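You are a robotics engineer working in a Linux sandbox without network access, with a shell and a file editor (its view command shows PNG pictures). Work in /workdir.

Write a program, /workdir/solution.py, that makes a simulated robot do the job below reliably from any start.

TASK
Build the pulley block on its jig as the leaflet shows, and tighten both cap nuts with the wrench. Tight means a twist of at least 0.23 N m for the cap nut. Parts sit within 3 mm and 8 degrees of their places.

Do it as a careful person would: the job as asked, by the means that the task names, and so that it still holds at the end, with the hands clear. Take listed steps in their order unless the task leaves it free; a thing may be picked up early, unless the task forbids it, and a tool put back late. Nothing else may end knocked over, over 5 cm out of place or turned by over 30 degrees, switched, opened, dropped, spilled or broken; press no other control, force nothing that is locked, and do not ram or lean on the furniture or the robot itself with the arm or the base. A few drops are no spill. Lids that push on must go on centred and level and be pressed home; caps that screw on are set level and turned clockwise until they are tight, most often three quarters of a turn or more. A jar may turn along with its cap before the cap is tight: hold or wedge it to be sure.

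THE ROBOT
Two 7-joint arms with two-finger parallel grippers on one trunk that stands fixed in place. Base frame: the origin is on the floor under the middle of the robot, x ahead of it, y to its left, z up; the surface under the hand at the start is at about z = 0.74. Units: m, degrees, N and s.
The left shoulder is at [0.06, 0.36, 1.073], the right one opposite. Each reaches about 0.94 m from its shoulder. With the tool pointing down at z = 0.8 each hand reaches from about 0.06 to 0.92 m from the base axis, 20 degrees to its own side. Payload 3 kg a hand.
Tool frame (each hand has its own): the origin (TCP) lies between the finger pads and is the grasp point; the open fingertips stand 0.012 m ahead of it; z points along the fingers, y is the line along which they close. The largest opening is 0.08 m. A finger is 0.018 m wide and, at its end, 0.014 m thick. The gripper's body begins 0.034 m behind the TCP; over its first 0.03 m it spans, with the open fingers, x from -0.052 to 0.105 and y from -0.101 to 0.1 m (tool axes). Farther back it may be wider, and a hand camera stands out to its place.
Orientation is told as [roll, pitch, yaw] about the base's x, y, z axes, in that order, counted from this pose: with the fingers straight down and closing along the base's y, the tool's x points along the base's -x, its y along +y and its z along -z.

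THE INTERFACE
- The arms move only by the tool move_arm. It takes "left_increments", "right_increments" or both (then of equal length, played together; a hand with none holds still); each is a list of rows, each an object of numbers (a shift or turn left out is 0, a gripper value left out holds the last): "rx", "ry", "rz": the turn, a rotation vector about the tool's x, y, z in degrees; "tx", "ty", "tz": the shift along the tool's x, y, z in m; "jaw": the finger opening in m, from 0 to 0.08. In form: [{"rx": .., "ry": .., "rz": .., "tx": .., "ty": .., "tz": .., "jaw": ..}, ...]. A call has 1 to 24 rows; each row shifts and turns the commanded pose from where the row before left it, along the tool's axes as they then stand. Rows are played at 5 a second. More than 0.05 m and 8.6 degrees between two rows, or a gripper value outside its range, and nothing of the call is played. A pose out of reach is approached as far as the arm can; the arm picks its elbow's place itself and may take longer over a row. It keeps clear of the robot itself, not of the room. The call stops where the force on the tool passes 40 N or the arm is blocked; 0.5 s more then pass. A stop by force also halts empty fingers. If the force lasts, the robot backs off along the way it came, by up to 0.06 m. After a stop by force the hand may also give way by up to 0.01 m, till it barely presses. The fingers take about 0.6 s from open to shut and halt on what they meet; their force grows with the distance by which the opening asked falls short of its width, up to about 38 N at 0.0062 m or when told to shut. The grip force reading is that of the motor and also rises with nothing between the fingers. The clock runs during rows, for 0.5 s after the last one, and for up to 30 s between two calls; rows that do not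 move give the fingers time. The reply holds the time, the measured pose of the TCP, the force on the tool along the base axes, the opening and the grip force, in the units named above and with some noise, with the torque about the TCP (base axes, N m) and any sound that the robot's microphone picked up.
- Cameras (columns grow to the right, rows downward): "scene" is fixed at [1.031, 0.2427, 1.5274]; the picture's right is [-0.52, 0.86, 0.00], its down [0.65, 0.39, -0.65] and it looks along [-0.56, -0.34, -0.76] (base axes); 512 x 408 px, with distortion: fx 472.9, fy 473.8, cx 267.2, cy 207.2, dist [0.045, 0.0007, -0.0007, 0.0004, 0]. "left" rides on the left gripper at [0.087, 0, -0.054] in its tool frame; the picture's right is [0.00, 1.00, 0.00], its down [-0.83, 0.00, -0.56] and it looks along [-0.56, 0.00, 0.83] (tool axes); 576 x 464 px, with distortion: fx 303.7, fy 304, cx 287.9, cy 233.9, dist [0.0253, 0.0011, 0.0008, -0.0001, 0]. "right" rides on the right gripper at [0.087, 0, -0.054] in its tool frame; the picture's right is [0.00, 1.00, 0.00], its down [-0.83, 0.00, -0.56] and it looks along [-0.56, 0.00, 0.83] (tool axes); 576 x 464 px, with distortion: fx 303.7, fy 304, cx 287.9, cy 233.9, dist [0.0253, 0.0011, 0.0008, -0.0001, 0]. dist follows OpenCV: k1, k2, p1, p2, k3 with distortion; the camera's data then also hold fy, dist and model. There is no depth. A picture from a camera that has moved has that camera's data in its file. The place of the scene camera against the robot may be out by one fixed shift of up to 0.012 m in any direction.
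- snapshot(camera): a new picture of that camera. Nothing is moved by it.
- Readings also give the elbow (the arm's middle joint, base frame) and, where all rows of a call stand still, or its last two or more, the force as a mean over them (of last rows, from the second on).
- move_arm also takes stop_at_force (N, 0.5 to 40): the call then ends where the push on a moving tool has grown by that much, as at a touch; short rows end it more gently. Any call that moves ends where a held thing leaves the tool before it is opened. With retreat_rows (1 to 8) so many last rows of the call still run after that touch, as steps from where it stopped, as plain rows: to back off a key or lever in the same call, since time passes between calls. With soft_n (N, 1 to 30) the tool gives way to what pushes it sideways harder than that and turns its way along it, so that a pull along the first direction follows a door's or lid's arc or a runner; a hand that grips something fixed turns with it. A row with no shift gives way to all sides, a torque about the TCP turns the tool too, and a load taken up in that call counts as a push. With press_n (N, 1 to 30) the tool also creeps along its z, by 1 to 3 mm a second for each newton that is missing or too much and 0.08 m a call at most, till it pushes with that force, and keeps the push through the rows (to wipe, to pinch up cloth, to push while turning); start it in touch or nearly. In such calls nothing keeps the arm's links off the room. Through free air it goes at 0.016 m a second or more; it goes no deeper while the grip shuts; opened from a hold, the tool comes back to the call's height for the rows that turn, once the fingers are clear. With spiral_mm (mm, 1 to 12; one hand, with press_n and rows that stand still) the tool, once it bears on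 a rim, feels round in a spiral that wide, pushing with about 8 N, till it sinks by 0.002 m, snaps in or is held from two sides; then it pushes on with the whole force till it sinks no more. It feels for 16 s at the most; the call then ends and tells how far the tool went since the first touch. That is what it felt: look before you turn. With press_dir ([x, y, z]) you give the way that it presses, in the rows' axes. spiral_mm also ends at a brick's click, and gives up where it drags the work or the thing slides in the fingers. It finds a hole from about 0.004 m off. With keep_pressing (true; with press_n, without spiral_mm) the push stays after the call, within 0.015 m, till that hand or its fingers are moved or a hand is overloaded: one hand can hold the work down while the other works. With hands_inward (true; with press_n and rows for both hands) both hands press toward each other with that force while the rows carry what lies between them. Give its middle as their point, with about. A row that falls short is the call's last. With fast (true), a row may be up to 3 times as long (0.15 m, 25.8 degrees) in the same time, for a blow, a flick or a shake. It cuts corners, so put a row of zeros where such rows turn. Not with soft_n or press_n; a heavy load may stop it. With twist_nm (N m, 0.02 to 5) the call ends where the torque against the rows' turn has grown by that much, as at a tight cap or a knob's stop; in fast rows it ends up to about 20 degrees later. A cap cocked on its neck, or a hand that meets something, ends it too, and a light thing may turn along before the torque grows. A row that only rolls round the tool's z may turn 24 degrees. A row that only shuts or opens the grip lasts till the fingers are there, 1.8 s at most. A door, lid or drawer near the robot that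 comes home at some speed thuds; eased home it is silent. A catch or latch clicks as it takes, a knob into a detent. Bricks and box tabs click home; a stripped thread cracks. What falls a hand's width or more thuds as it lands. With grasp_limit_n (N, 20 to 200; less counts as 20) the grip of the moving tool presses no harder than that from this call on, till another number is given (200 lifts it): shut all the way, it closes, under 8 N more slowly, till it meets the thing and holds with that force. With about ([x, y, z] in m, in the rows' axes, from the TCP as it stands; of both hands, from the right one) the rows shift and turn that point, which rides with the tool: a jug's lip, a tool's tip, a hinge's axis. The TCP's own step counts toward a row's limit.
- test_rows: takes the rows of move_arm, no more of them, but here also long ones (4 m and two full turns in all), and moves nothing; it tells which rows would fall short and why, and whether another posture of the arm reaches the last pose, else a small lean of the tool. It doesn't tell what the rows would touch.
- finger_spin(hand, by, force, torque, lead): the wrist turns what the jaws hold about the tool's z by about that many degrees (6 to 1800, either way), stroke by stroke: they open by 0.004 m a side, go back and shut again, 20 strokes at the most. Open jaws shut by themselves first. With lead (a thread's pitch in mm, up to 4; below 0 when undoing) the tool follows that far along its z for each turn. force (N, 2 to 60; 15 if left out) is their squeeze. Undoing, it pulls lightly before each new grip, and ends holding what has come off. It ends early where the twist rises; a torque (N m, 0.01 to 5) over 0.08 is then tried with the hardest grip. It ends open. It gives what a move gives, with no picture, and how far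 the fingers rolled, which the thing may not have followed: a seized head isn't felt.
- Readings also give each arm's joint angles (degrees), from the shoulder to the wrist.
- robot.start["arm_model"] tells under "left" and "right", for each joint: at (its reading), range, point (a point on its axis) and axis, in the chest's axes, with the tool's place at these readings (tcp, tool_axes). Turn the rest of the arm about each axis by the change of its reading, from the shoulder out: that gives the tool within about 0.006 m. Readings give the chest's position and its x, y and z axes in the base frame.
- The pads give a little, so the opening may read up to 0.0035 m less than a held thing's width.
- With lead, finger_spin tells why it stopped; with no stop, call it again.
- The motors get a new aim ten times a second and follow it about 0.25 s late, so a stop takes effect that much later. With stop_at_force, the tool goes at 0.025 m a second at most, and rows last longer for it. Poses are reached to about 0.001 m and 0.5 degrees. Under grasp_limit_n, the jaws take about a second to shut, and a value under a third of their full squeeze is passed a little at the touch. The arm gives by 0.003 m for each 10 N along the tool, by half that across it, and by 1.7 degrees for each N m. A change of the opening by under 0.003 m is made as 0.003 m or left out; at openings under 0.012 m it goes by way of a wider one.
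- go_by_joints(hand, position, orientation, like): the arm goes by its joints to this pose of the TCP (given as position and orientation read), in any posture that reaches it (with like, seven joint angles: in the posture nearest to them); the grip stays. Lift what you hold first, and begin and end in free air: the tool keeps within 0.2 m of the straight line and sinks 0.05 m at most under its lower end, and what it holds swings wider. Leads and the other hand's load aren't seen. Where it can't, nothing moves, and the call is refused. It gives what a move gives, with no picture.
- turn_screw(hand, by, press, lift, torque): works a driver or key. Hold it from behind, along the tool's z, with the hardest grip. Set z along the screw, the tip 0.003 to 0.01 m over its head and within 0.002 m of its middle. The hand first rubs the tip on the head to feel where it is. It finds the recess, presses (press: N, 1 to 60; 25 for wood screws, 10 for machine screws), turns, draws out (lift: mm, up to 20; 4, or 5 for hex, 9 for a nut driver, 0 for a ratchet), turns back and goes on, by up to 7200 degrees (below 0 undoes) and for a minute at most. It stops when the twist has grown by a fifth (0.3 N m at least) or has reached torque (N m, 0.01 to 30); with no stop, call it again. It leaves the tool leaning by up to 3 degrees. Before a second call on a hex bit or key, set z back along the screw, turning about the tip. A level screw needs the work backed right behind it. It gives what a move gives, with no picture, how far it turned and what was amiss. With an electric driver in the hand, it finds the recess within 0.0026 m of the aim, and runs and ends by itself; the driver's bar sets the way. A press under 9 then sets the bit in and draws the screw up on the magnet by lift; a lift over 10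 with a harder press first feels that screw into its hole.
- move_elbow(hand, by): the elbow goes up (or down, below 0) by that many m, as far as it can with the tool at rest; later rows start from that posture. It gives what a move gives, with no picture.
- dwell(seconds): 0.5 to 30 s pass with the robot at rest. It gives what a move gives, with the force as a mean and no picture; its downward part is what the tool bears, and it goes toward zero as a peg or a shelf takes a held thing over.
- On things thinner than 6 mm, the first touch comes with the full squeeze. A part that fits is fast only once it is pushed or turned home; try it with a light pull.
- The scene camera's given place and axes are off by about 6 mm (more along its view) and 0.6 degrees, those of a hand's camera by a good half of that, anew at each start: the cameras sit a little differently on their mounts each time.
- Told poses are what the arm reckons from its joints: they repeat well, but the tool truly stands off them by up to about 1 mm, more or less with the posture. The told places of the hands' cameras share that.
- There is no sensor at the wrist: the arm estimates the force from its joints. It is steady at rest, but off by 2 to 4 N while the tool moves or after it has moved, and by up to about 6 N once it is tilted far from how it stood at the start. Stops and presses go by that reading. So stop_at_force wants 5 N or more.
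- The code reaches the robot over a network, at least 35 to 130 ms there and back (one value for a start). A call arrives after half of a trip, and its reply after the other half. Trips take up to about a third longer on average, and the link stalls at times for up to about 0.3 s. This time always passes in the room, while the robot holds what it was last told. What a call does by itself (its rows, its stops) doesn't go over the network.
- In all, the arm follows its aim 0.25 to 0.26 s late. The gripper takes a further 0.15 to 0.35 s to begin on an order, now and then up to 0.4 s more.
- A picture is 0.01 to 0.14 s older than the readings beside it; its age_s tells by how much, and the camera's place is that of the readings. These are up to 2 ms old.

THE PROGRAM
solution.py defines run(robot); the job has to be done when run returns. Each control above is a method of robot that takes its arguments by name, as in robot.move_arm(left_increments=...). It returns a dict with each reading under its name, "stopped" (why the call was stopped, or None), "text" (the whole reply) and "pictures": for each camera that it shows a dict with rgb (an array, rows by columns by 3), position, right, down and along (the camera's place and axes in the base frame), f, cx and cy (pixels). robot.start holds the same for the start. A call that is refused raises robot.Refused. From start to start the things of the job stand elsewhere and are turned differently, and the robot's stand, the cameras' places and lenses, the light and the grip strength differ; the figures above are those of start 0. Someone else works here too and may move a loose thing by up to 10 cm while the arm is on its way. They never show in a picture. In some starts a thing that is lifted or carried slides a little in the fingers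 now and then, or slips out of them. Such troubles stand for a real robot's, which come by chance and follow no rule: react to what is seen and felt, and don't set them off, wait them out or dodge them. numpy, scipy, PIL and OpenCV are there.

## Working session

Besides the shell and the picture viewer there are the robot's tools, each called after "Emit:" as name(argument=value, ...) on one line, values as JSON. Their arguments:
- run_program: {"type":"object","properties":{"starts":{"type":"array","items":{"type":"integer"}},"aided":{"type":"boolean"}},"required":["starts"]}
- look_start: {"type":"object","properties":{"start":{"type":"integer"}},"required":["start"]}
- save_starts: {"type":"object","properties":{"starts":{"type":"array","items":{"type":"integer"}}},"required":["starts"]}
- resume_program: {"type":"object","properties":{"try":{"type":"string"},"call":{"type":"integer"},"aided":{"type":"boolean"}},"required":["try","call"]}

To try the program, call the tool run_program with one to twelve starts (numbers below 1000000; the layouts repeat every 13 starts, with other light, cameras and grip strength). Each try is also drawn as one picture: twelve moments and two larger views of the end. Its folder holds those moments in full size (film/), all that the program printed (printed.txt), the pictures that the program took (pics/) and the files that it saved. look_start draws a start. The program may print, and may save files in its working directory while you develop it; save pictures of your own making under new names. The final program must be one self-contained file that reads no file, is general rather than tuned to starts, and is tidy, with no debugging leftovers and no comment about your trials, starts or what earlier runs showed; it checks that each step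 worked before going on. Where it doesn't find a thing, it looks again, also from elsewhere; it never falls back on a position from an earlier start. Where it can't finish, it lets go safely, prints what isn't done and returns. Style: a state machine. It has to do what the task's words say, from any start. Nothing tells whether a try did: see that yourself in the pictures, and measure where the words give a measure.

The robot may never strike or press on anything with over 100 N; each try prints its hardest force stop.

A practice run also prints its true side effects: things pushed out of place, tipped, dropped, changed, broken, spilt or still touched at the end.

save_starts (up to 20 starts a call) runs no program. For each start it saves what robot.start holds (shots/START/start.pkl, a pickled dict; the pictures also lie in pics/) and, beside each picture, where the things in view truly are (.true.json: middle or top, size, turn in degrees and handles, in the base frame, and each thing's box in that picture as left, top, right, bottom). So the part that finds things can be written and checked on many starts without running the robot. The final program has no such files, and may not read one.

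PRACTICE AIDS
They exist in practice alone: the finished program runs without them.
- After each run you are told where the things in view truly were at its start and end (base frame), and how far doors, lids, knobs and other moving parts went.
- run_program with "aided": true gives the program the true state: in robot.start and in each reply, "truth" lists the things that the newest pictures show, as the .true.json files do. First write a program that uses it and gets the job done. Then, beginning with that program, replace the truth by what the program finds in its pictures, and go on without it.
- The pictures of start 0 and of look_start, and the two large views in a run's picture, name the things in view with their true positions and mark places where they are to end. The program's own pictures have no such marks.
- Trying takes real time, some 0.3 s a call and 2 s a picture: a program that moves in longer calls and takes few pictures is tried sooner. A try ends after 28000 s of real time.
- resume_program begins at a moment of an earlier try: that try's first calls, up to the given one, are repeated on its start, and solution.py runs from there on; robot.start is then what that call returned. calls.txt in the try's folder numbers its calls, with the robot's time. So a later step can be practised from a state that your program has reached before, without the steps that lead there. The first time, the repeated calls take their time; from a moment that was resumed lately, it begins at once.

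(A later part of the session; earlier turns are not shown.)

```bash
cd /workdir; cat src/a_geometry.py src/b_shapes.py
```

```text
import copy
import itertools
from collections import Counter
from dataclasses import dataclass
from enum import Enum, auto
from functools import cached_property

import cv2
import numpy as np
from scipy import ndimage
from scipy.spatial.transform import Rotation

MM = 0.001
EYE = np.eye(4)
UP = np.array([0.0, 0.0, 1.0])
DOWN = np.diag([-1.0, 1.0, -1.0, 1.0])     # the tool's axes with the fingers straight down


# ---------------------------------------------------------------------------
# Poses (4 x 4 matrices; metres and degrees)
# ---------------------------------------------------------------------------

def pose_of(axes=np.eye(3), origin=(0, 0, 0)):
    pose = np.eye(4)
    pose[:3, :3], pose[:3, 3] = axes, origin
    return pose


def shift(x=0.0, y=0.0, z=0.0):
    return pose_of(origin=(x, y, z))


def turn(x=0.0, y=0.0, z=0.0):
    """The turn by a rotation vector."""
    return pose_of(cv2.Rodrigues(np.radians([x, y, z], dtype=float))[0])


def inverse(pose):
    return pose_of(pose[:3, :3].T, -pose[:3, :3].T @ pose[:3, 3])


def apply(pose, points):
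    """The points moved by a pose, or by each of a stack of poses."""
    if pose.ndim == 2:
        return np.asarray(points) @ pose[:3, :3].T + pose[:3, 3]
    return points @ pose[:, :3, :3].transpose(0, 2, 1) + pose[:, None, :3, 3]


def steps_as_poses(steps):
    """A stack of poses from rows of a shift and a rotation vector."""
    poses = np.tile(EYE, (len(steps), 1, 1))
    poses[:, :3, :3] = Rotation.from_rotvec(steps[:, 3:], degrees=True).as_matrix()
    poses[:, :3, 3] = steps[:, :3]
    return poses


def grid_of(reach, spacing):
    """All steps on a grid that reaches so far to both sides, in each of six ways."""
    axes = [np.arange(-np.ceil(far / gap), np.ceil(far / gap) + 1) * gap
            for far, gap in zip(reach, spacing)]
    return np.stack(np.meshgrid(*axes, indexing="ij"), -1).reshape(-1, len(axes))


def nudged(pose, step):
    """The pose shifted by step[:3] and turned by step[3:], in its own axes."""
    return pose @ shift(*step[:3]) @ turn(*step[3:6])


def step_between(first, second):
    """The step with which nudged() leads from the first pose to the second."""
    change = inverse(first) @ second
    return np.r_[change[:3, 3], Rotation.from_matrix(change[:3, :3]).as_rotvec(degrees=True)]


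def unit(vectors):
    return vectors / (np.linalg.norm(vectors, axis=-1, keepdims=True) + 1e-12)


def wrap(angle, period=360.0):
    return (angle + period / 2) % period - period / 2


def heading(vector):
    return float(np.degrees(np.arctan2(vector[1], vector[0])))


def tilt_of(pose):
    """The angle between the pose's z axis and the vertical."""
    return np.degrees(np.arccos(np.clip(pose[..., 2, 2], -1, 1)))


def apart(first, second):
    """The level distance between two poses."""
    return float(np.linalg.norm(first[:2, 3] - second[:2, 3]))


# ---------------------------------------------------------------------------
# Solids: each tells its edges as seen from a point, and the distance to it
# ---------------------------------------------------------------------------

def arc(radius, start, end, centre=(0, 0), count=24):
    angles = np.radians(np.linspace(start, end, count))
    return np.c_[np.cos(angles), np.sin(angles)] * radius + centre


def circle(diameter, centre=(0, 0), count=40):
    return arc(diameter / 2, 0, 360, centre, count + 1)[:-1]


def rectangle(x0, x1, y0, y1):
    return np.array([[x0, y0], [x1, y0], [x1, y1], [x0, y1]], float)


def stadium(length, width):
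    reach = (length - width) / 2
    return np.vstack([arc(width / 2, -90, 90, (reach, 0)), arc(width / 2, 90, 270, (-reach, 0))])


def along_line(corners, spacing):
    """Evenly spread points on a polyline, and its direction at each."""
    sides = np.diff(corners, axis=0)
    ends = np.cumsum(np.linalg.norm(sides, axis=1))
    count = max(int(ends[-1] / spacing), 1)
    at = (np.arange(count) + 0.5) * ends[-1] / count
    index = np.searchsorted(ends, at)
    ways = unit(sides[index])
    return corners[index + 1] - ways * (ends[index] - at)[:, None], ways


class Prism:
    """An outline (anticlockwise, in mm) with holes, drawn out from low to high."""

    def __init__(self, outline, low, high, holes=(), shows="top bottom sides", spacing=2.0):
        self.loops = [np.asarray(loop, float) * MM for loop in (outline, *holes)]
        self.low, self.high = low * MM, high * MM
        self.shows, self.spacing = shows, spacing * MM

    @cached_property
    def rims(self):
        points, ways = [np.zeros((0, 3))], [np.zeros((0, 3))]
        for name, z in (("top", self.high), ("bottom", self.low)):
            for loop in self.loops if name in self.shows else ():
                flat, way = along_line(np.vstack([loop, loop[:1]]), self.spacing)
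                points.append(np.c_[flat, np.full(len(flat), z)])
                ways.append(np.c_[way, np.zeros(len(flat))])
        return np.vstack(points), np.vstack(ways)

    def edges(self, eye):
        points, ways = self.rims
        if "sides" not in self.shows:
            return points, ways
        loop = self.loops[0]
        sides = unit(np.roll(loop, -1, 0) - loop)
        facing = np.sum(sides[:, ::-1] * [1, -1] * (eye[:2] - loop), axis=1) > 0
        sharp = np.sum(sides * np.roll(sides, 1, 0), axis=1) < 0.7
        feet = loop[(facing != np.roll(facing, 1)) | (sharp & facing)]
        heights = along_line(np.array([[self.low], [self.high]]), self.spacing)[0]
        upright = np.c_[np.repeat(feet, len(heights), 0), np.tile(heights, (len(feet), 1))]
        return np.vstack([points, upright]), np.vstack([ways, np.tile(UP, (len(upright), 1))])

    @cached_property
    def field(self):
        """The signed distance to the outline on a grid: corner, cell and values."""
        corner = self.loops[0].min(0) - 0.02
        extent = self.loops[0].max(0) + 0.02 - corner
        cell = max(0.2 * MM, extent.max() / 700)
        mask = np.zeros((extent[::-1] / cell).astype(int) + 1, np.uint8)
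        cv2.fillPoly(mask, [np.round((loop - corner) / cell * 16).astype(np.int32)
                            for loop in self.loops], 1, shift=4)
        outside, inside = (cv2.distanceTransform(m, cv2.DIST_L2, 5) for m in (1 - mask, mask))
        return corner, cell, (outside - inside + mask) * cell

    def distance(self, points):
        corner, cell, values = self.field
        at = (points[..., :2] - corner) / cell
        index = np.clip(np.rint(at), 0, np.array(values.shape[::-1]) - 1).astype(int)
        level = values[index[..., 1], index[..., 0]]
        level = level + np.maximum(np.linalg.norm(at - index, axis=-1) - 1, 0) * cell
        upright = np.maximum(self.low - points[..., 2], points[..., 2] - self.high)
        return np.where((level > 0) & (upright > 0), np.hypot(level, upright),
                        np.maximum(level, upright))

    def hull(self, spacing):
        """Points spread over the outer walls."""
        loop = self.loops[0]
        flat = along_line(np.vstack([loop, loop[:1]]), spacing)[0]
        if len(loop) < 10:
            flat = np.vstack([flat, loop])
        heights = np.linspace(self.low, self.high, int((self.high - self.low) / spacing) + 2)
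        return np.vstack([np.c_[flat, np.full(len(flat), z)] for z in heights])


class Tube:
    """A round bar bent along a level line (mm)."""

    def __init__(self, line, height, diameter):
        self.line = np.c_[line, np.full(len(line), height)] * MM
        self.radius = diameter / 2 * MM
        self.points, self.ways = along_line(self.line, 2 * MM)

    def edges(self, eye):
        out = unit(np.cross(self.ways, self.points - eye)) * self.radius
        return np.vstack([self.points + out, self.points - out]), np.vstack([self.ways] * 2)

    def distance(self, points):
        squares = (np.sum(points ** 2, -1)[..., None] - 2 * points @ self.points.T
                   + np.sum(self.points ** 2, -1))
        return np.sqrt(np.maximum(squares.min(-1), 0)) - self.radius

    def hull(self, spacing):
        points, ways = along_line(self.line, spacing)
        out = np.cross(ways, UP)
        return np.vstack([points + way * self.radius for way in (out, -out, UP, -UP)])


class Lines:
    """Edges that show on a surface (polylines, mm); they have no bulk."""

    def __init__(self, *lines, spacing=1.0):
        parts = [along_line(np.asarray(line, float) * MM, spacing * MM) for line in lines]
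        self.points, self.ways = map(np.vstack, zip(*parts))

    def edges(self, eye):
        return self.points, self.ways

    def distance(self, points):
        return np.full(points.shape[:-1], np.inf)

    def hull(self, spacing):
        return self.points[:1]


class Placed:
    """A solid at a pose of its own."""

    def __init__(self, solid, pose):
        self.solid, self.pose, self.back = solid, pose, inverse(pose)

    def edges(self, eye):
        points, ways = self.solid.edges(apply(self.back, eye))
        return apply(self.pose, points), ways @ self.pose[:3, :3].T

    def distance(self, points):
        return self.solid.distance(apply(self.back, points))

    def hull(self, spacing):
        return apply(self.pose, self.solid.hull(spacing))


class Shape:
    """Several solids in one frame."""

    def __init__(self, *solids):
        self.solids = solids

    def edges(self, eye):
        return tuple(map(np.vstack, zip(*(solid.edges(eye) for solid in self.solids))))

    @cached_property
    def corners(self):
        """For each solid, points that span it."""
        return [solid.hull(4 * MM) for solid in self.solids]

    @cached_property
    def hull(self):
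        return np.vstack(self.corners)

    @cached_property
    def bounds(self):
        return self.hull.min(0), self.hull.max(0)

    def distance(self, points, within=0.05):
        """Signed distances; those beyond `within` are only lower bounds."""
        low, high = self.bounds
        gaps = np.max(np.maximum(low - points, points - high), axis=-1)
        near = gaps < within
        if near.any():
            gaps[near] = np.min([solid.distance(points[near]) for solid in self.solids], axis=0)
        return gaps


# ---------------------------------------------------------------------------
# The shapes of the things (mm). A part's origin is the middle of its underside.
# ---------------------------------------------------------------------------

TABLE = 0.74
STUD_SPAN = 36 * MM
STUD_TOP = 79.3 * MM
RAIL_HEIGHT = 10 * MM
LEAFLET_SLOPE, LEAFLET_TOP = 1.72, 0.27
BOARD_TOP = 0.41        # the height of the board at the back of the bench
ALONG_X = pose_of(np.array([[0, 0, 1], [1, 0, 0], [0, 1, 0]]))     # outline in y and z
ALONG_Y = pose_of(np.array([[1, 0, 0], [0, 0, -1], [0, 1, 0]]))    # outline in x and z


def ring(diameter, hole, low, high, **options):
    return Prism(circle(diameter), low, high, [circle(hole)], **options)


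def hexagon(across_flats):
    return circle(across_flats / np.cos(np.pi / 6), count=6)


def wrench_shape():
    along = np.array([12, 25, 40, 60, 110, 140, 165])
    half = np.array([16.2, 14.15, 14.15, 14.4, 15.6, 18.3, 23.1]) / 2
    handle = np.vstack([np.c_[along, -half], np.c_[along, half][::-1]])
    slot = [[17.1, -8.6], [-3.3, -8.6], [-7.3, 0], [-3.3, 8.6], [17.1, 8.6]]
    head = Prism(np.vstack([arc(19.1, 50, 310), slot]), 0, 7.7, shows="top")
    socket = arc(19.35 / 2, 0, 360, count=13)
    return Shape(Prism(circle(26.2), -5.1, 6, [socket[:-1]], shows="top", spacing=1),
                 Lines(np.c_[socket, np.full(13, -5.1)]),
                 Prism(handle, -2.6, 2.5, shows="top"),
                 Placed(head, shift(182.3 * MM) @ turn(z=17.6)))


JIG = Shape(
    Prism(rectangle(-84, 84, -44, 44), 0, 8.2, shows="top", spacing=4),
    Prism(stadium(129.7, 58), 8.2, 23.5, shows="top", spacing=3),
    *[Prism(rectangle(x - 22, x + 22, -43.6, -32.4), 0, 8.5, shows="top", spacing=3)
      for x in (-36, 36)],
    *[Prism(circle(9.8, (x, 0)), 23.5, 78, shows="sides") for x in (-36, 36)],
    *[Prism(circle(7.9, (x, 0)), 78, 79.1, shows="top", spacing=1) for x in (-36, 36)])
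LEAFLET = Shape(Placed(Prism(rectangle(-210, 210, 0, 300), -3, 0, shows="top", spacing=6),
                       shift(z=6 * MM) @ turn(x=59.7)))
LEAFLET_FOOT = Shape(Prism(rectangle(-210, 210, 0, 30), 0, 6))
SLEEVE = Shape(ring(17.8, 11.5, 0, 36.4, spacing=1))
SHEAVE = Shape(ring(56.2, 18.5, 13.9, 16.4, shows="top"), ring(46, 18.5, 0, 14, shows=""),
               Prism(circle(56.2), 0, 2.5, shows="top"))
DISC = Shape(ring(55.8, 20.1, 0, 3, shows="top"))
COLLAR = Shape(ring(21.9, 11.6, 0.5, 11.1, spacing=1))
HOOK = Shape(ring(27.2, 11.3, 0, 13, spacing=1.5),
             Tube(np.vstack([[[12, 0], [33, 0]], arc(20.8, 132.5, -117.5, (60.3, -2.1))]), 6.5, 12))
PLATE = Shape(Prism(stadium(130.2, 58.2), 0, 4, [circle(10.7, (x, 0)) for x in (-36, 36)],
                    shows="top"))
NUT = Shape(Prism(hexagon(17), 0, 16.2, [circle(10.3)], spacing=1),
            Prism(circle(16.4), 16.2, 18, shows="top", spacing=1),
            Prism(circle(10.6), 18, 21.4, shows="top", spacing=1))
WRENCH = wrench_shape()

FINGER = Shape(Placed(Prism([[0, 10], [0, -6], [4, -7], [12, -36], [28, -36], [25, -24],
                             [14.5, -4], [14.5, 10]], -9, 9), ALONG_X))
FINGER_BULK = np.vstack([
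    Placed(Prism([[0, 12], [0, -34], [27, -34], [26, -24], [14.5, -4], [14.5, 12]], -9, 9),
           ALONG_X).hull(4 * MM)])
HAND_BULK = np.vstack([
    Placed(Prism([[-21, -34], [21, -34], [21, -35], [-21, -35]], -94, 94), ALONG_Y).hull(8 * MM),
    Placed(Prism([[-26, -43], [26, -43], [31, -105], [-31, -105]], -102, 102), ALONG_Y).hull(0.02),
    Placed(Prism([[-53, -37], [-26, -37], [-26, -85], [-53, -85]], -16, 16), ALONG_Y).hull(9 * MM),
    Placed(Prism([[28, -84], [70, -51], [89, -38], [109, -69], [90, -84]], -18, 18),
           ALONG_Y).hull(9 * MM),
    Prism(circle(120), -290, -105).hull(0.04)])


def fingers_at(tool, opening):
    return [(FINGER, tool @ turn(z=side) @ shift(y=opening / 2)) for side in (0, 180)]


def hand_points(*openings):
    """Points on the outside of the hand, with its fingers at each of these openings."""
    return np.vstack([HAND_BULK] + [(FINGER_BULK + [0, opening / 2, 0]) * [1, side, 1]
                                    for opening in openings for side in (-1, 1)])


def finger_marks(opening):
    """The edges of the pads that the hand's own camera sees."""
    lines = np.array([[[8.6, 9.63, -4], [8.6, 9.63, 7]], [[9.07, 1, 9.69], [9.07, 8.5, 9.69]],
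                      [[-6, 8.28, -5.28], [6, 8.28, -5.28]], [[-8.85, 1, -5.1], [-8.85, 7, -5.1]],
                      [[8.7, 14.43, -3], [8.7, 14.43, 7]]]) + [0, opening / 2 / MM, 0]
    return Shape(Lines(*lines, *(lines * [1, -1, 1])))


# ---------------------------------------------------------------------------
# The kinds of part
# ---------------------------------------------------------------------------

def on_side(radius, length):
    return shift(z=radius * MM) @ turn(y=90) @ shift(z=-length / 2 * MM) @ turn(z=90)


def twins(step, height=None):
    """The turns about the z axis by steps and, given a part's height, the same upside down."""
    flips = [EYE] if height is None else [EYE, shift(z=height * MM) @ turn(x=180)]
    return np.array([flip @ turn(z=yaw) for flip in flips for yaw in range(0, 360, step)])


@dataclass(frozen=True, eq=False)
class Grip:
    frame: np.ndarray   # in the part's frame: where the pads bear; they close along its y axis
    width: float
    cost: float
    firm: bool          # a grip that is not firm serves only for moving the part about the table


def grips(width, places, yaws, cost=0.0, firm=True):
    return tuple(Grip(shift(x * MM, 0, z * MM) @ turn(z=yaw), width * MM, cost, firm)
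                 for x, z in places for yaw in yaws)


@dataclass(frozen=True, eq=False)
class Kind:
    name: str
    shape: Shape
    colour: str
    level: float        # the height at which it shows best on a map
    far_share: float    # the share of its edges that a survey's pictures show at the least
    share: float        # the same for pictures from close by
    period: float       # the turn about its z axis that brings it onto itself; 0 if it is round
    twins: np.ndarray   # the ways in which it may be put on its stud
    grips: tuple
    rests: tuple = (EYE,)       # the ways in which it comes to rest on the table
    rises: tuple = ()           # how much higher it may lie, on rails or rests
    play: tuple = (0.3 * MM, 0.3, 0.3)      # how far it may be off these: in height, roll and pitch

    @cached_property
    def centre(self):
        return np.mean(self.shape.bounds, axis=0)

    @cached_property
    def reach(self):
        """How far it extends from its middle."""
        return np.linalg.norm(self.shape.hull - self.centre, axis=1).max()

    def shows_yaw(self, pose):
        return self.period > 0 or 45 < tilt_of(pose) < 135


ALL_ROUND = range(0, 360, 15)
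plate = Kind("cheek plate", PLATE, "yellow", 8 * MM, 0.55, 0.55, 180, twins(180),
             grips(58, [(0, 2)], (0, 180)) + grips(58, [(-22, 2), (22, 2)], (0, 180), 1, False),
             rises=(5 * MM, 10 * MM), play=(3 * MM, 4, 2))
wrench = Kind("wrench", WRENCH, "grey", 15 * MM, 0.42, 0.4, 360, twins(60),
              grips(17.5, [(72, 0)], [0]) + grips(17.5, [(72, 0), (92, 0), (112, 0)], (0, 180), 0.3, False),
              (shift(z=5.7 * MM),), rises=(9 * MM,), play=(0.5 * MM, 1, 1))
hook = Kind("hook", HOOK, "red", 8 * MM, 0.42, 0.42, 360, twins(360, 13),
            grips(27, [(0, 6.5)], (0, 180)) + grips(27, [(0, 6.5)], (-30, 30, 150, 210), 1),
            (EYE, shift(z=13 * MM) @ turn(x=180)))
sheave = Kind("sheave", SHEAVE, "pale", 15 * MM, 0.62, 0.6, 0, twins(15),
              grips(56, [(0, 11)], ALL_ROUND))
disc = Kind("disc", DISC, "grey", 8 * MM, 0.55, 0.5, 0, twins(15), grips(56, [(0, 1.5)], ALL_ROUND),
            rises=(5 * MM, 10 * MM), play=(3 * MM, 4, 4))
sleeve = Kind("sleeve", SLEEVE, "yellow", 15 * MM, 0.54, 0.48, 0, twins(15, 36.4),
              grips(18, [(0, 25), (0, 11.4)], ALL_ROUND), (EYE, on_side(8.9, 36.4)))
collar = Kind("collar", COLLAR, "dark", 8 * MM, 0.55, 0.47, 0, twins(15, 11.6),
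              grips(22, [(0, 5.8)], ALL_ROUND) + grips(22, [(0, 9.5)], ALL_ROUND, 1.5),
              (EYE, on_side(10.9, 11.6)))
nut = Kind("cap nut", NUT, "pale", 15 * MM, 0.25, 0.32, 60, twins(15),
           grips(17, [(0, 10)], range(0, 360, 60)) + grips(19, [(0, 10)], range(30, 360, 60), 1)
           + tuple(Grip(turn(z=yaw) @ shift(aside * MM, 0, 10.7 * MM) @ turn(x=side), 21.5 * MM,
                        2 + aside / 10, False)
                   for yaw, aside in ((0, 0), (0, 6), (180, 6)) for side in (-90, 90)),
           (on_side(8.5, 21), EYE))
KINDS = plate, wrench, hook, sheave, disc, sleeve, collar, nut      # the plainest to see come first


@dataclass(eq=False)
class Part:
    kind: Kind
    pose: np.ndarray

    @property
    def body(self):
        return self.kind.shape, self.pose

    @property
    def middle(self):
        return apply(self.pose, self.kind.centre)
```

```bash
cd /workdir; cat src/e_arm.py src/f_bench.py src/g_plan.py
```

```text
# ---------------------------------------------------------------------------
# The arms
# ---------------------------------------------------------------------------

CAMERA_MOUNT = pose_of(np.array([[0, -0.82708, -0.56208], [1, 0, 0], [0, -0.56208, 0.82708]]),
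                       (0.0875, 0, -0.054))
WIDE_OPEN = 0.08
TOUCH_N = 6.5
CRUISE = 55 * MM        # the least height at which anything is moved across the table
ROWS_PER_CALL = 24
LINK_RADIUS = 0.07
AROUND_LINK = unit(np.array([way for way in itertools.product((-1, 0, 1), (-1, 0, 1), (-1, 0))
                             if any(way)], float)) * LINK_RADIUS


class Hindered(Exception):
    """A move ended early: the hand met something, or lost what it held."""


def told_camera(picture):
    axes = np.column_stack([picture["right"], picture["down"], picture["along"]])
    return pose_of(Rotation.from_matrix(axes).as_matrix(), picture["position"])


def lean_and_yaw(tools):
    """Splits the turn of tool poses into a yaw and a lean (a level rotation vector) after it."""
    ahead = tools[:, :3, 2]
    lean = unit(np.cross(-UP, ahead)) * np.degrees(np.arccos(np.clip(-ahead[:, 2:], -1, 1)))
    back = Rotation.from_rotvec(-lean, degrees=True).apply(-tools[:, :3, 0])
    return lean, np.degrees(np.arctan2(back[:, 1], back[:, 0]))


def paced(poses, pace=0.035):
    """Poses, one a row, that follow a path, speeding up and slowing down softly."""
    steps = np.array([step_between(*pair) for pair in zip(poses, poses[1:])])
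    efforts = np.maximum(np.linalg.norm(steps[:, :3], axis=1) / pace,
                         np.linalg.norm(steps[:, 3:], axis=1) / 8) + 1e-9
    ends = np.cumsum(efforts)
    for count in itertools.count(1):
        speeds = np.minimum(np.minimum(np.arange(count) + 1, count - np.arange(count)) / 4, 1)
        if speeds.sum() >= ends[-1]:
            break
    marks = np.cumsum(speeds) / speeds.sum() * ends[-1]
    index = np.minimum(np.searchsorted(ends, marks), len(steps) - 1)
    shares = 1 - (ends[index] - marks) / efforts[index]
    return [nudged(poses[k], steps[k] * share) for k, share in zip(index, shares)]


class Chain:
    """An arm's joints, for telling which poses it reaches with its elbow up."""

    def __init__(self, model, chest):
        self.at, self.range = np.array(model["at"]), np.array(model["range"])
        self.points = apply(chest, model["point"])
        self.axes = unit(np.array(model["axis"]) @ chest[:3, :3].T)
        self.tool = chest @ pose_of(np.array(model["tool_axes"]).T, model["tcp"])
        self.mirror = np.sign(self.axes[0, 2])

    def forward(self, angles):
        """The tool's poses, and a point and the axis of every joint."""
        poses, points, axes = np.tile(EYE, (len(angles), 1, 1)), [], []
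        for point, axis, change in zip(self.points, self.axes, (angles - self.at).T):
            points.append(poses[:, :3, :3] @ point + poses[:, :3, 3])
            axes.append(poses[:, :3, :3] @ axis)
            joint = steps_as_poses(np.c_[np.zeros((len(angles), 3)), np.outer(change, axis)])
            joint[:, :3, 3] = point - joint[:, :3, :3] @ point
            poses = poses @ joint
        return poses @ self.tool, np.stack(points, 1), np.stack(axes, 1)

    def balls(self, angles):
        """The middles of balls that fill the upper arm, the elbow, the forearm and the wrist."""
        tools, points, axes = self.forward(angles)
        shoulder, _, upper, elbow, _, wrist, flange = points.transpose(1, 0, 2)
        forearm = axes[:, 4] * np.sign(np.sum(axes[:, 4] * (wrist - elbow), 1, keepdims=True))
        bulge = unit(np.cross(flange - wrist, tools[:, :3, 2]))
        return np.stack([upper + share * (shoulder - upper) for share in (0.1, 0.35)]
                        + [elbow + side * axes[:, 3] for side in (-0.055, 0, 0.055)]
                        + [wrist - back * forearm + side * bulge for back, side in
                           ((0.31, 0), (0.23, 0), (0.16, 0.03), (0.08, 0.07), (0, 0.07), (0, 0))], 1)

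    def overlap(self, angles, relief):
        """How deep the links would be in what stands on the table."""
        return relief.under(self.balls(angles)[:, :, None] + AROUND_LINK, roomy=True).max((1, 2))

    def bearing(self, tools):
        way = tools[:, :2, 3] - self.points[0, :2]
        return np.degrees(np.arctan2(way[:, 1], way[:, 0]))

    def stretch(self, places):
        return np.linalg.norm(places - self.points[0, :2], axis=-1)

    def wrist_roll(self, tools):
        """About where the last joint stands at these poses."""
        middle = self.range[6].mean()
        return middle + wrap(self.mirror * (self.bearing(tools) - lean_and_yaw(tools)[1]) - middle)

    def solve(self, tools):
        """For each pose: how awkward it is (inf out of reach), and the joints' angles."""
        angles = np.tile([0.0, 25, 0, 110, 0, 45, 0], (len(tools), 1))
        angles[:, 0], angles[:, 6] = self.mirror * self.bearing(tools), self.wrist_roll(tools)
        guess, free = angles[:, 6].copy(), [0, 1, 3, 4, 5, 6]
        for _ in range(12):
            poses, points, axes = self.forward(angles)
            turns = Rotation.from_matrix(tools[:, :3, :3] @ poses[:, :3, :3].transpose(0, 2, 1))
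            miss = np.c_[tools[:, :3, 3] - poses[:, :3, 3], 0.2 * turns.as_rotvec()]
            slopes = np.dstack([np.cross(axes, poses[:, None, :3, 3] - points), 0.2 * axes])[:, free]
            step = np.linalg.solve(slopes @ slopes.transpose(0, 2, 1) + 2e-4 * np.eye(6),
                                   slopes @ miss[..., None])[..., 0]
            angles[:, free] += np.degrees(step / np.maximum(1, 2 * abs(step).max(1))[:, None])
            angles[:, 3] = np.maximum(angles[:, 3], self.range[3, 0])
        room = np.minimum(angles - self.range[:, 0], self.range[:, 1] - angles).min(1)
        room = np.minimum(room, np.minimum(guess - self.range[6, 0], self.range[6, 1] - guess))
        cost = (np.maximum(35 - room, 0) / 20) ** 2
        cost[(room < 10) | (np.linalg.norm(miss, axis=1) > MM)] = np.inf
        return cost, angles


class Arm:
    """One arm with its hand and camera."""

    def __init__(self, robot, side, readings):
        self.robot, self.side, self.readings = robot, side, readings
        chest = pose_of(np.array(readings["chest axes"]).T, readings["chest position"])
        self.chain = Chain(readings["arm_model"][side], chest)
        self.home = shift(0.27, 0.5 if side == "left" else -0.5, 1.15) @ DOWN
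        self.mount = CAMERA_MOUNT
        self.jig = None     # the jig's pose as this arm reckons it

    def read(self, name):
        return self.readings[f"{self.side}_{name}"]

    @property
    def tool(self):
        axes = Rotation.from_euler("xyz", self.read("orientation"), degrees=True).as_matrix()
        return pose_of(axes, self.read("position")) @ DOWN

    @property
    def opening(self):
        return self.read("width")

    def call(self, control, **arguments):
        """Uses a control of the robot and returns why it stopped, if it did."""
        self.readings.update(getattr(self.robot, control)(**arguments))
        return self.readings["stopped"]

    def play(self, rows, **options):
        """Plays rows of any number. False if they were stopped on the way."""
        return not any(self.call("move_arm", **{f"{self.side}_increments": rows[k:k + ROWS_PER_CALL]},
                                 **options) for k in range(0, len(rows), ROWS_PER_CALL))

    def follow(self, poses, jaw=None, jaw_row=0, **options):
        """Takes the tool through these poses, one a row. False if it was stopped on the way."""
        steps = [step_between(first, second) for first, second in zip([self.tool, *poses], poses)]
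        rows = [dict(zip(("tx", "ty", "tz", "rx", "ry", "rz"), map(float, step))) for step in steps]
        if jaw is not None:
            rows[jaw_row]["jaw"] = float(min(jaw, WIDE_OPEN))
        return self.play(rows + [{}, {}], **options)

    def slide(self, goal, pace=8 * MM, **options):
        """A short, straight move. False if it was stopped on the way."""
        step = step_between(self.tool, goal)
        count = int(max(np.linalg.norm(step[:3]) / pace, np.linalg.norm(step[3:]) / 3)) + 1
        return self.follow([nudged(self.tool, step * k / count) for k in range(1, count + 1)],
                           **options)

    def rise(self, by, **options):
        return self.slide(shift(z=by) @ self.tool, **options)

    def feel(self, height, pace=2.5 * MM):
        """Lowers the tool to a height, or until it touches. Returns how far above that it ended."""
        self.rise(height - self.tool[2, 3], pace=pace, stop_at_force=TOUCH_N)
        return self.tool[2, 3] - height

    def is_at(self, goal, within, angle):
        miss = step_between(self.tool, goal)
        return np.linalg.norm(miss[:3]) < within and np.linalg.norm(miss[3:]) < angle

    def settle(self, goal):
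        """Goes to a pose near by, and makes up for the friction in the joints."""
        for _ in range(4):
            if self.is_at(goal, 0.3 * MM, 0.4) or not self.slide(goal):
                break
        if not self.is_at(goal, 1.5 * MM, 1.5):
            raise Hindered("the hand does not come to rest at its goal")

    def route(self, goal):
        """Closely spaced poses on the direct way to the goal, within the wrist's range."""
        ends = np.array([self.tool, goal])
        leans, yaws = lean_and_yaw(ends)
        rolls = np.array([self.read("joint angles")[6], self.chain.wrist_roll(ends)[1]])
        likely = self.chain.bearing(ends) - self.chain.mirror * rolls
        yaws = likely + wrap(yaws - likely)
        count = int(max(apart(*ends) / (8 * MM), abs(yaws[1] - yaws[0]) / 3,
                        np.linalg.norm(leans[1] - leans[0]) / 3)) + 2
        turns = np.zeros((count, 6))
        turns[:, 5] = np.linspace(*yaws, count)
        moves = np.c_[np.linspace(*ends[:, :3, 3], count), np.linspace(*leans, count)]
        return steps_as_poses(moves) @ steps_as_poses(turns) @ DOWN

    def travel(self, goal, relief, load=np.zeros((0, 3)), jaw=None):
        """Goes up, across and down to the goal, keeping the hand and its load over everything."""
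        poses = self.route(goal)
        points = np.vstack([hand_points(self.opening, self.opening if jaw is None else jaw), load])
        lowest = apply(poses, points)[..., 2].min(1)
        needed = np.maximum(relief.lift(poses, points, roomy=True) + 8 * MM,
                            TABLE + CRUISE - lowest)
        angles = self.chain.solve(poses + np.maximum(needed, 0)[:, None, None] * (shift(z=1) - EYE))[1]
        needed += np.clip(2 * self.chain.overlap(angles, relief), 0, 0.12)
        count = np.arange(len(poses))
        ahead = np.maximum(abs(count - count[:, None]) - 2, 0) * 6 * MM
        poses[:, 2, 3] += np.maximum((needed - ahead).max(1), 0)
        rising, across, sinking = map(paced, ([self.tool, poses[0]], poses, [poses[-1], goal]))
        if not self.follow(rising + across + sinking, jaw, len(rising)):
            raise Hindered(self.readings["stopped"])
        self.raise_elbow()
        if not self.is_at(goal, 6 * MM, 4):
            raise Hindered("the hand fell short of its goal")

    def raise_elbow(self):
        """Brings the elbow back up where it has wandered to one side."""
        cost, angles = self.chain.solve(self.tool[None])
        sag = self.chain.forward(angles)[1][0, 3, 2] - self.read("elbow")[2]
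        if np.isfinite(cost[0]) and sag > 0.03:
            self.call("move_elbow", hand=self.side, by=float(sag))

    def set_jaw(self, opening):
        self.play([{"jaw": float(min(opening, WIDE_OPEN))}, {}, {}, {}])

    def look(self):
        picture = self.robot.snapshot(camera=self.side)["pictures"][self.side]
        axes = told_camera(picture)[:3, :3] @ CAMERA_MOUNT[:3, :3].T
        tool = pose_of(Rotation.from_matrix(axes).as_matrix(), self.read("position"))
        return View(picture, tool @ self.mount, tool, self.opening)


# ---------------------------------------------------------------------------
# What stands where
# ---------------------------------------------------------------------------

class Relief:
    """The heights of everything on the table, for keeping the hands clear of it."""

    def __init__(self, ground, bodies):
        ground = ground.repeat(round(MOSAIC_CELL / MM), 0).repeat(round(MOSAIC_CELL / MM), 1)
        heights = np.zeros_like(ground)
        solids = [apply(pose, corners) for shape, pose in bodies for corners in shape.corners]
        for points in sorted(solids, key=lambda points: points[:, 2].max()):
            outline = cv2.convexHull(np.rint((points[:, :2] - AREA[0]) / MM).astype(np.int32))
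            cv2.fillConvexPoly(heights, outline, float(points[:, 2].max() - TABLE))
        heights = np.maximum(heights, ground)
        self.tight, self.roomy = (
            TABLE + cv2.dilate(heights + (heights > 0) * np.float32(over), round_kernel(across))
            for over, across in ((1 * MM, 3), (6 * MM, 15)))

    def under(self, points, roomy=False):
        """How far each point lies under the top of what stands there."""
        return value_at(self.roomy if roomy else self.tight, points, MM) - points[..., 2]

    def lift(self, tools, points, roomy=False):
        """How far each pose has to be raised so that all these points of the hand are clear."""
        return np.concatenate([
            self.under(apply(some, np.float32(points)), roomy).max(1)
            for some in np.array_split(np.float32(tools), len(tools) // 200 + 1)]).astype(float)


class Bench:
    """What is known of the table: the jig, the parts, and the heights of all else."""

    def __init__(self, jig, leaflet):
        self.jig, self.leaflet = jig, leaflet
        self.ground = np.maximum(leaflet_heights(leaflet, 30 * MM), board_heights(jig))
        self.top = self.rails = np.zeros_like(self.ground)
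        self.loose, self.mounted = [], []

    def move_jig(self, jig):
        for part in self.mounted:
            part.pose = jig @ inverse(self.jig) @ part.pose
        self.jig = jig

    def with_mounted(self, parts):
        """The bench as it will be once these parts are on the jig."""
        later = copy.copy(self)
        later.mounted = self.mounted + parts
        return later

    def assembly(self, without=None):
        return [(JIG, self.jig)] + [part.body for part in self.mounted if part is not without]

    def bodies(self, without=None):
        return self.assembly(without) + [part.body for part in self.loose if part is not without]

    def relief(self, without=None):
        return Relief(self.ground, self.bodies(without))

    def update(self, views, kinds, allowed):
        """Maps the table anew from these views, looking for one loose part of each kind listed."""
        mosaic = Mosaic(views, self.assembly())
        leaflet = find_leaflet(mosaic, self.jig)
        self.leaflet = self.leaflet if leaflet is None else leaflet
        self.top = find_table(mosaic, self.jig)
        in_front = in_frame(self.leaflet, mosaic.GRID)[1] < 0
        self.loose = find_parts(mosaic, kinds, self.top & in_front & allowed)
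        slope = leaflet_heights(self.leaflet, 2 * MM, mosaic)
        unseen = sum(weight for _, weight in mosaic.layout(0.0)) == 0
        strange = strange_heights(
            mosaic, self.top & (leaflet_heights(self.leaflet, 6 * MM, mosaic) == 0),
            unseen & (in_frame(self.jig, mosaic.GRID)[1] > 0.1) & (slope == 0))
        self.ground = np.max([slope, strange, board_heights(self.jig)], axis=0)
        self.rails = mosaic.map("light wood", RAIL_HEIGHT)
        self.top &= ~unseen

    def update_around(self, part, views):
        """Corrects the heights around a part from views of it."""
        distance = np.linalg.norm(Mosaic.GRID - part.middle[:2], axis=-1)
        allowed = self.top & (in_frame(self.leaflet, Mosaic.GRID)[1] < -6 * MM)
        heights = strange_heights(Mosaic(views, self.bodies()), allowed & (distance < 0.1))
        heights = np.where(self.ground > 0, np.minimum(self.ground, heights), heights)
        self.ground = np.where(allowed & (distance < 0.06), heights, self.ground)

    def free_spots(self, kind, arms):
        """For spots of bare wood, the handiest first: the poses in which a part can lie there."""
        bare = (self.top & (cv2.blur(self.rails, (3, 3)) < 0.3)
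                & (self.relief().tight[::2, ::2] < TABLE + MM))
        room = cv2.distanceTransform(np.uint8(bare), cv2.DIST_L2, 5) * MOSAIC_CELL
        spots = Mosaic.GRID[::10, ::10][room[::10, ::10] > 0.025]
        stretch = np.max([arm.chain.stretch(spots) for arm in arms], axis=0)
        cost = (np.linalg.norm(spots - self.jig[:2, 3], axis=1) + 2 * np.maximum(stretch - 0.72, 0)
                - 3 * np.minimum(value_at(room, spots), 0.05))
        lying = np.array([turn(z=yaw) @ shift(*-Part(kind, rest).middle[:2]) @ rest
                          for rest in kind.rests for yaw in ALL_ROUND])
        for spot in spots[np.argsort(cost)]:
            poses = shift(*spot, TABLE) @ lying
            poses = poses[value_at(room, apply(poses, kind.shape.hull)).min(1) > 0.016]
            if len(poses):
                yield poses


# ---------------------------------------------------------------------------
# Planning: where to look from, how to take a part, and how to set it down
# ---------------------------------------------------------------------------

BITE = 5 * MM           # how far ahead of the TCP the pads take hold
PLAY = 9 * MM           # by how much the fingers open wider than what they take
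PITCHES = np.arange(-45, 46, 7.5)
ROLLS = 0, -7, 7, -14, 14, -21, 21


@dataclass(eq=False)
class Target:
    """Where a part is to go."""
    poses: np.ndarray           # any of these will do
    leeway: float = 10 * MM     # how far above its pose the part may be let go
    firm: bool = False          # whether it takes a firm grip
    swing: tuple = (0,)         # the yaws through which the part has to pass there
    load: np.ndarray = None     # the points of the part that have to stay clear of things


@dataclass(eq=False)
class Pick:
    arm: Arm
    tool: np.ndarray
    grip: Grip
    firm: bool
    cost: float


def awkwardness(arm, tools, relief, headroom=0.0):
    """How hard the arm finds each pose: inf if it is out of reach or a link would hit something."""
    cost, angles = arm.chain.solve(tools)
    if headroom:
        cost = np.maximum(cost, arm.chain.solve(shift(z=headroom) @ tools)[0])
    hand = apply(tools, np.array([[0, 0, 0], [0, 0, -0.2]]))[..., None, :2]
    other_arm = np.array([arm.home[:2, 3], arm.chain.points[0, :2]]) * [1, -1]
    crowded = np.linalg.norm(hand - other_arm, axis=-1).min((1, 2)) < 0.29
    return np.where(crowded | (arm.chain.overlap(angles, relief) > 0), np.inf, cost)


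def viewpoint(arm, target, distance, relief, yaw, pitch):
    """The pose from which an arm best sees a point, and its cost.

    The wishes are a distance, a yaw from the arm's bearing, and a pitch that steepens the view.
    """
    options = np.array(list(itertools.product(range(-75, 181, 15), range(-30, 31, 15), (1, 1.3, 1.7))))
    bearing = arm.chain.bearing(shift(*target)[None])[0]
    tools = np.array([turn(z=bearing + arm.chain.mirror * a) @ DOWN @ turn(y=b) for a, b, _ in options])
    aims = apply(CAMERA_MOUNT, np.outer(options[:, 2] * distance, turn(x=5)[:3, 2]))
    tools[:, :3, 3] = target - np.einsum("nij,nj->ni", tools[:, :3, :3], aims)
    cost = awkwardness(arm, tools, relief) + abs(options - [yaw, pitch, 1]) @ [1 / 40, 1 / 20, 4]
    cost[relief.lift(tools, hand_points(WIDE_OPEN), roomy=True) > -12 * MM] = np.inf
    return tools[np.argmin(cost)], cost.min()


def camera_gap(arm, kind, hold):
    """How near a held part comes to the hand's camera, which shows nothing that is too near."""
    return np.linalg.norm(kind.shape.hull - (hold @ arm.mount)[:3, 3], axis=1).min()


def picks(arms, part, bench, firm):
    """The ways in which the arms can take a part, the best first."""
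    relief, others = bench.relief(), bench.relief(without=part)
    found = []
    for grip in part.kind.grips:
        frame = part.pose @ grip.frame
        slant = abs(90 - tilt_of(frame @ turn(x=90)))
        if slant > 20 or (firm and not grip.firm):
            continue
        leans = np.array(list(itertools.product(ROLLS[:1] if firm or part.kind.period == 0 else ROLLS,
                                                PITCHES)))
        upright = shift(*frame[:3, 3]) @ turn(z=heading(frame[:, 1]) - 90) @ DOWN
        tools = np.array([upright @ turn(x=roll) @ turn(y=pitch) @ shift(z=-BITE)
                          for roll, pitch in leans])
        points = hand_points(grip.width + PLAY)
        lifts = relief.lift(tools, points)
        tools[:, 2, 3] += np.clip(lifts + 1.5 * MM, 0, np.maximum(lifts, 5.5 * MM))
        tips = apply(tools, hand_points(grip.width + PLAY, grip.width)[len(HAND_BULK):])
        on_rails = value_at(bench.rails, tips) * (tips[..., 2] < TABLE + RAIL_HEIGHT + MM)
        costs = (grip.cost + slant / 5 + abs(leans) @ [1 / 7, 1 / 20] + 0.05 * on_rails.sum(1)
                 + (others.lift(tools, points, roomy=True) > 2 * MM))
        found += [(tool, grip, grip.firm and roll == 0, cost) for tool, (roll, _), cost, lift
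                  in zip(tools, leans, costs, lifts) if lift < 6 * MM]
    if not found:
        return []
    tools = np.array([entry[0] for entry in found])
    ways = [Pick(arm, tool, grip, is_firm, cost + extra) for arm in arms
            for (tool, grip, is_firm, cost), extra in zip(found, awkwardness(arm, tools, relief, 0.08))
            if np.isfinite(extra) and camera_gap(arm, part.kind, inverse(part.pose) @ tool) > 0.032]
    return sorted(ways, key=lambda way: way.cost)


def placings(arm, hold, width, target, relief):
    """The ways to set a held part down, the best first: cost, the part's pose, how far above it.

    `hold` is the tool's pose in the part's frame.
    """
    leans = 180 - tilt_of(target.poses @ hold)
    poses, costs = target.poses[leans < 62], leans[leans < 62] / 20
    if not len(poses):
        return []
    points = hand_points(width, width + PLAY)
    if target.load is not None:
        points = np.vstack([points, apply(inverse(hold), target.load)])
    lifts = np.zeros(len(poses))
    for yaw in target.swing:
        tools = poses @ turn(z=yaw) @ hold
        lifts = np.maximum(lifts, relief.lift(tools, points))
        tools[:, 2, 3] += lifts
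        costs += (awkwardness(arm, tools, relief, 0.07)
                  + (relief.lift(tools, HAND_BULK, roomy=True) > 0)) / len(target.swing)
    costs += np.where(lifts <= target.leeway, lifts / 0.02, np.inf)
    return [(costs[k], poses[k], lifts[k]) for k in np.argsort(costs) if np.isfinite(costs[k])]


def direct_pick(ways, part, target, relief):
    """Of these ways to take a part, the best after which it can go straight to its target."""
    best, least = None, np.inf
    for way in ways:
        if way.cost >= least:
            break
        if way.firm or not target.firm:
            ends = placings(way.arm, inverse(part.pose) @ way.tool, way.grip.width, target, relief)
            if ends and way.cost + ends[0][0] < least:
                best, least = way, way.cost + ends[0][0]
    return best


def stopover(arm, arms, part, hold, width, target, bench):
    """A pose on the table for a held part, from which a new grip takes it to its target. Or None."""
    relief = bench.relief(without=part)
    ends = (end for poses in itertools.islice(bench.free_spots(part.kind, arms), 60)
            for end in placings(arm, hold, width, Target(poses), relief)[:6:2])
    for _, pose, _ in itertools.islice(ends, 12):
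        moved = Part(part.kind, pose)
        if direct_pick(picks(arms, moved, bench, target.firm), moved, target, relief):
            return pose
    return None
```

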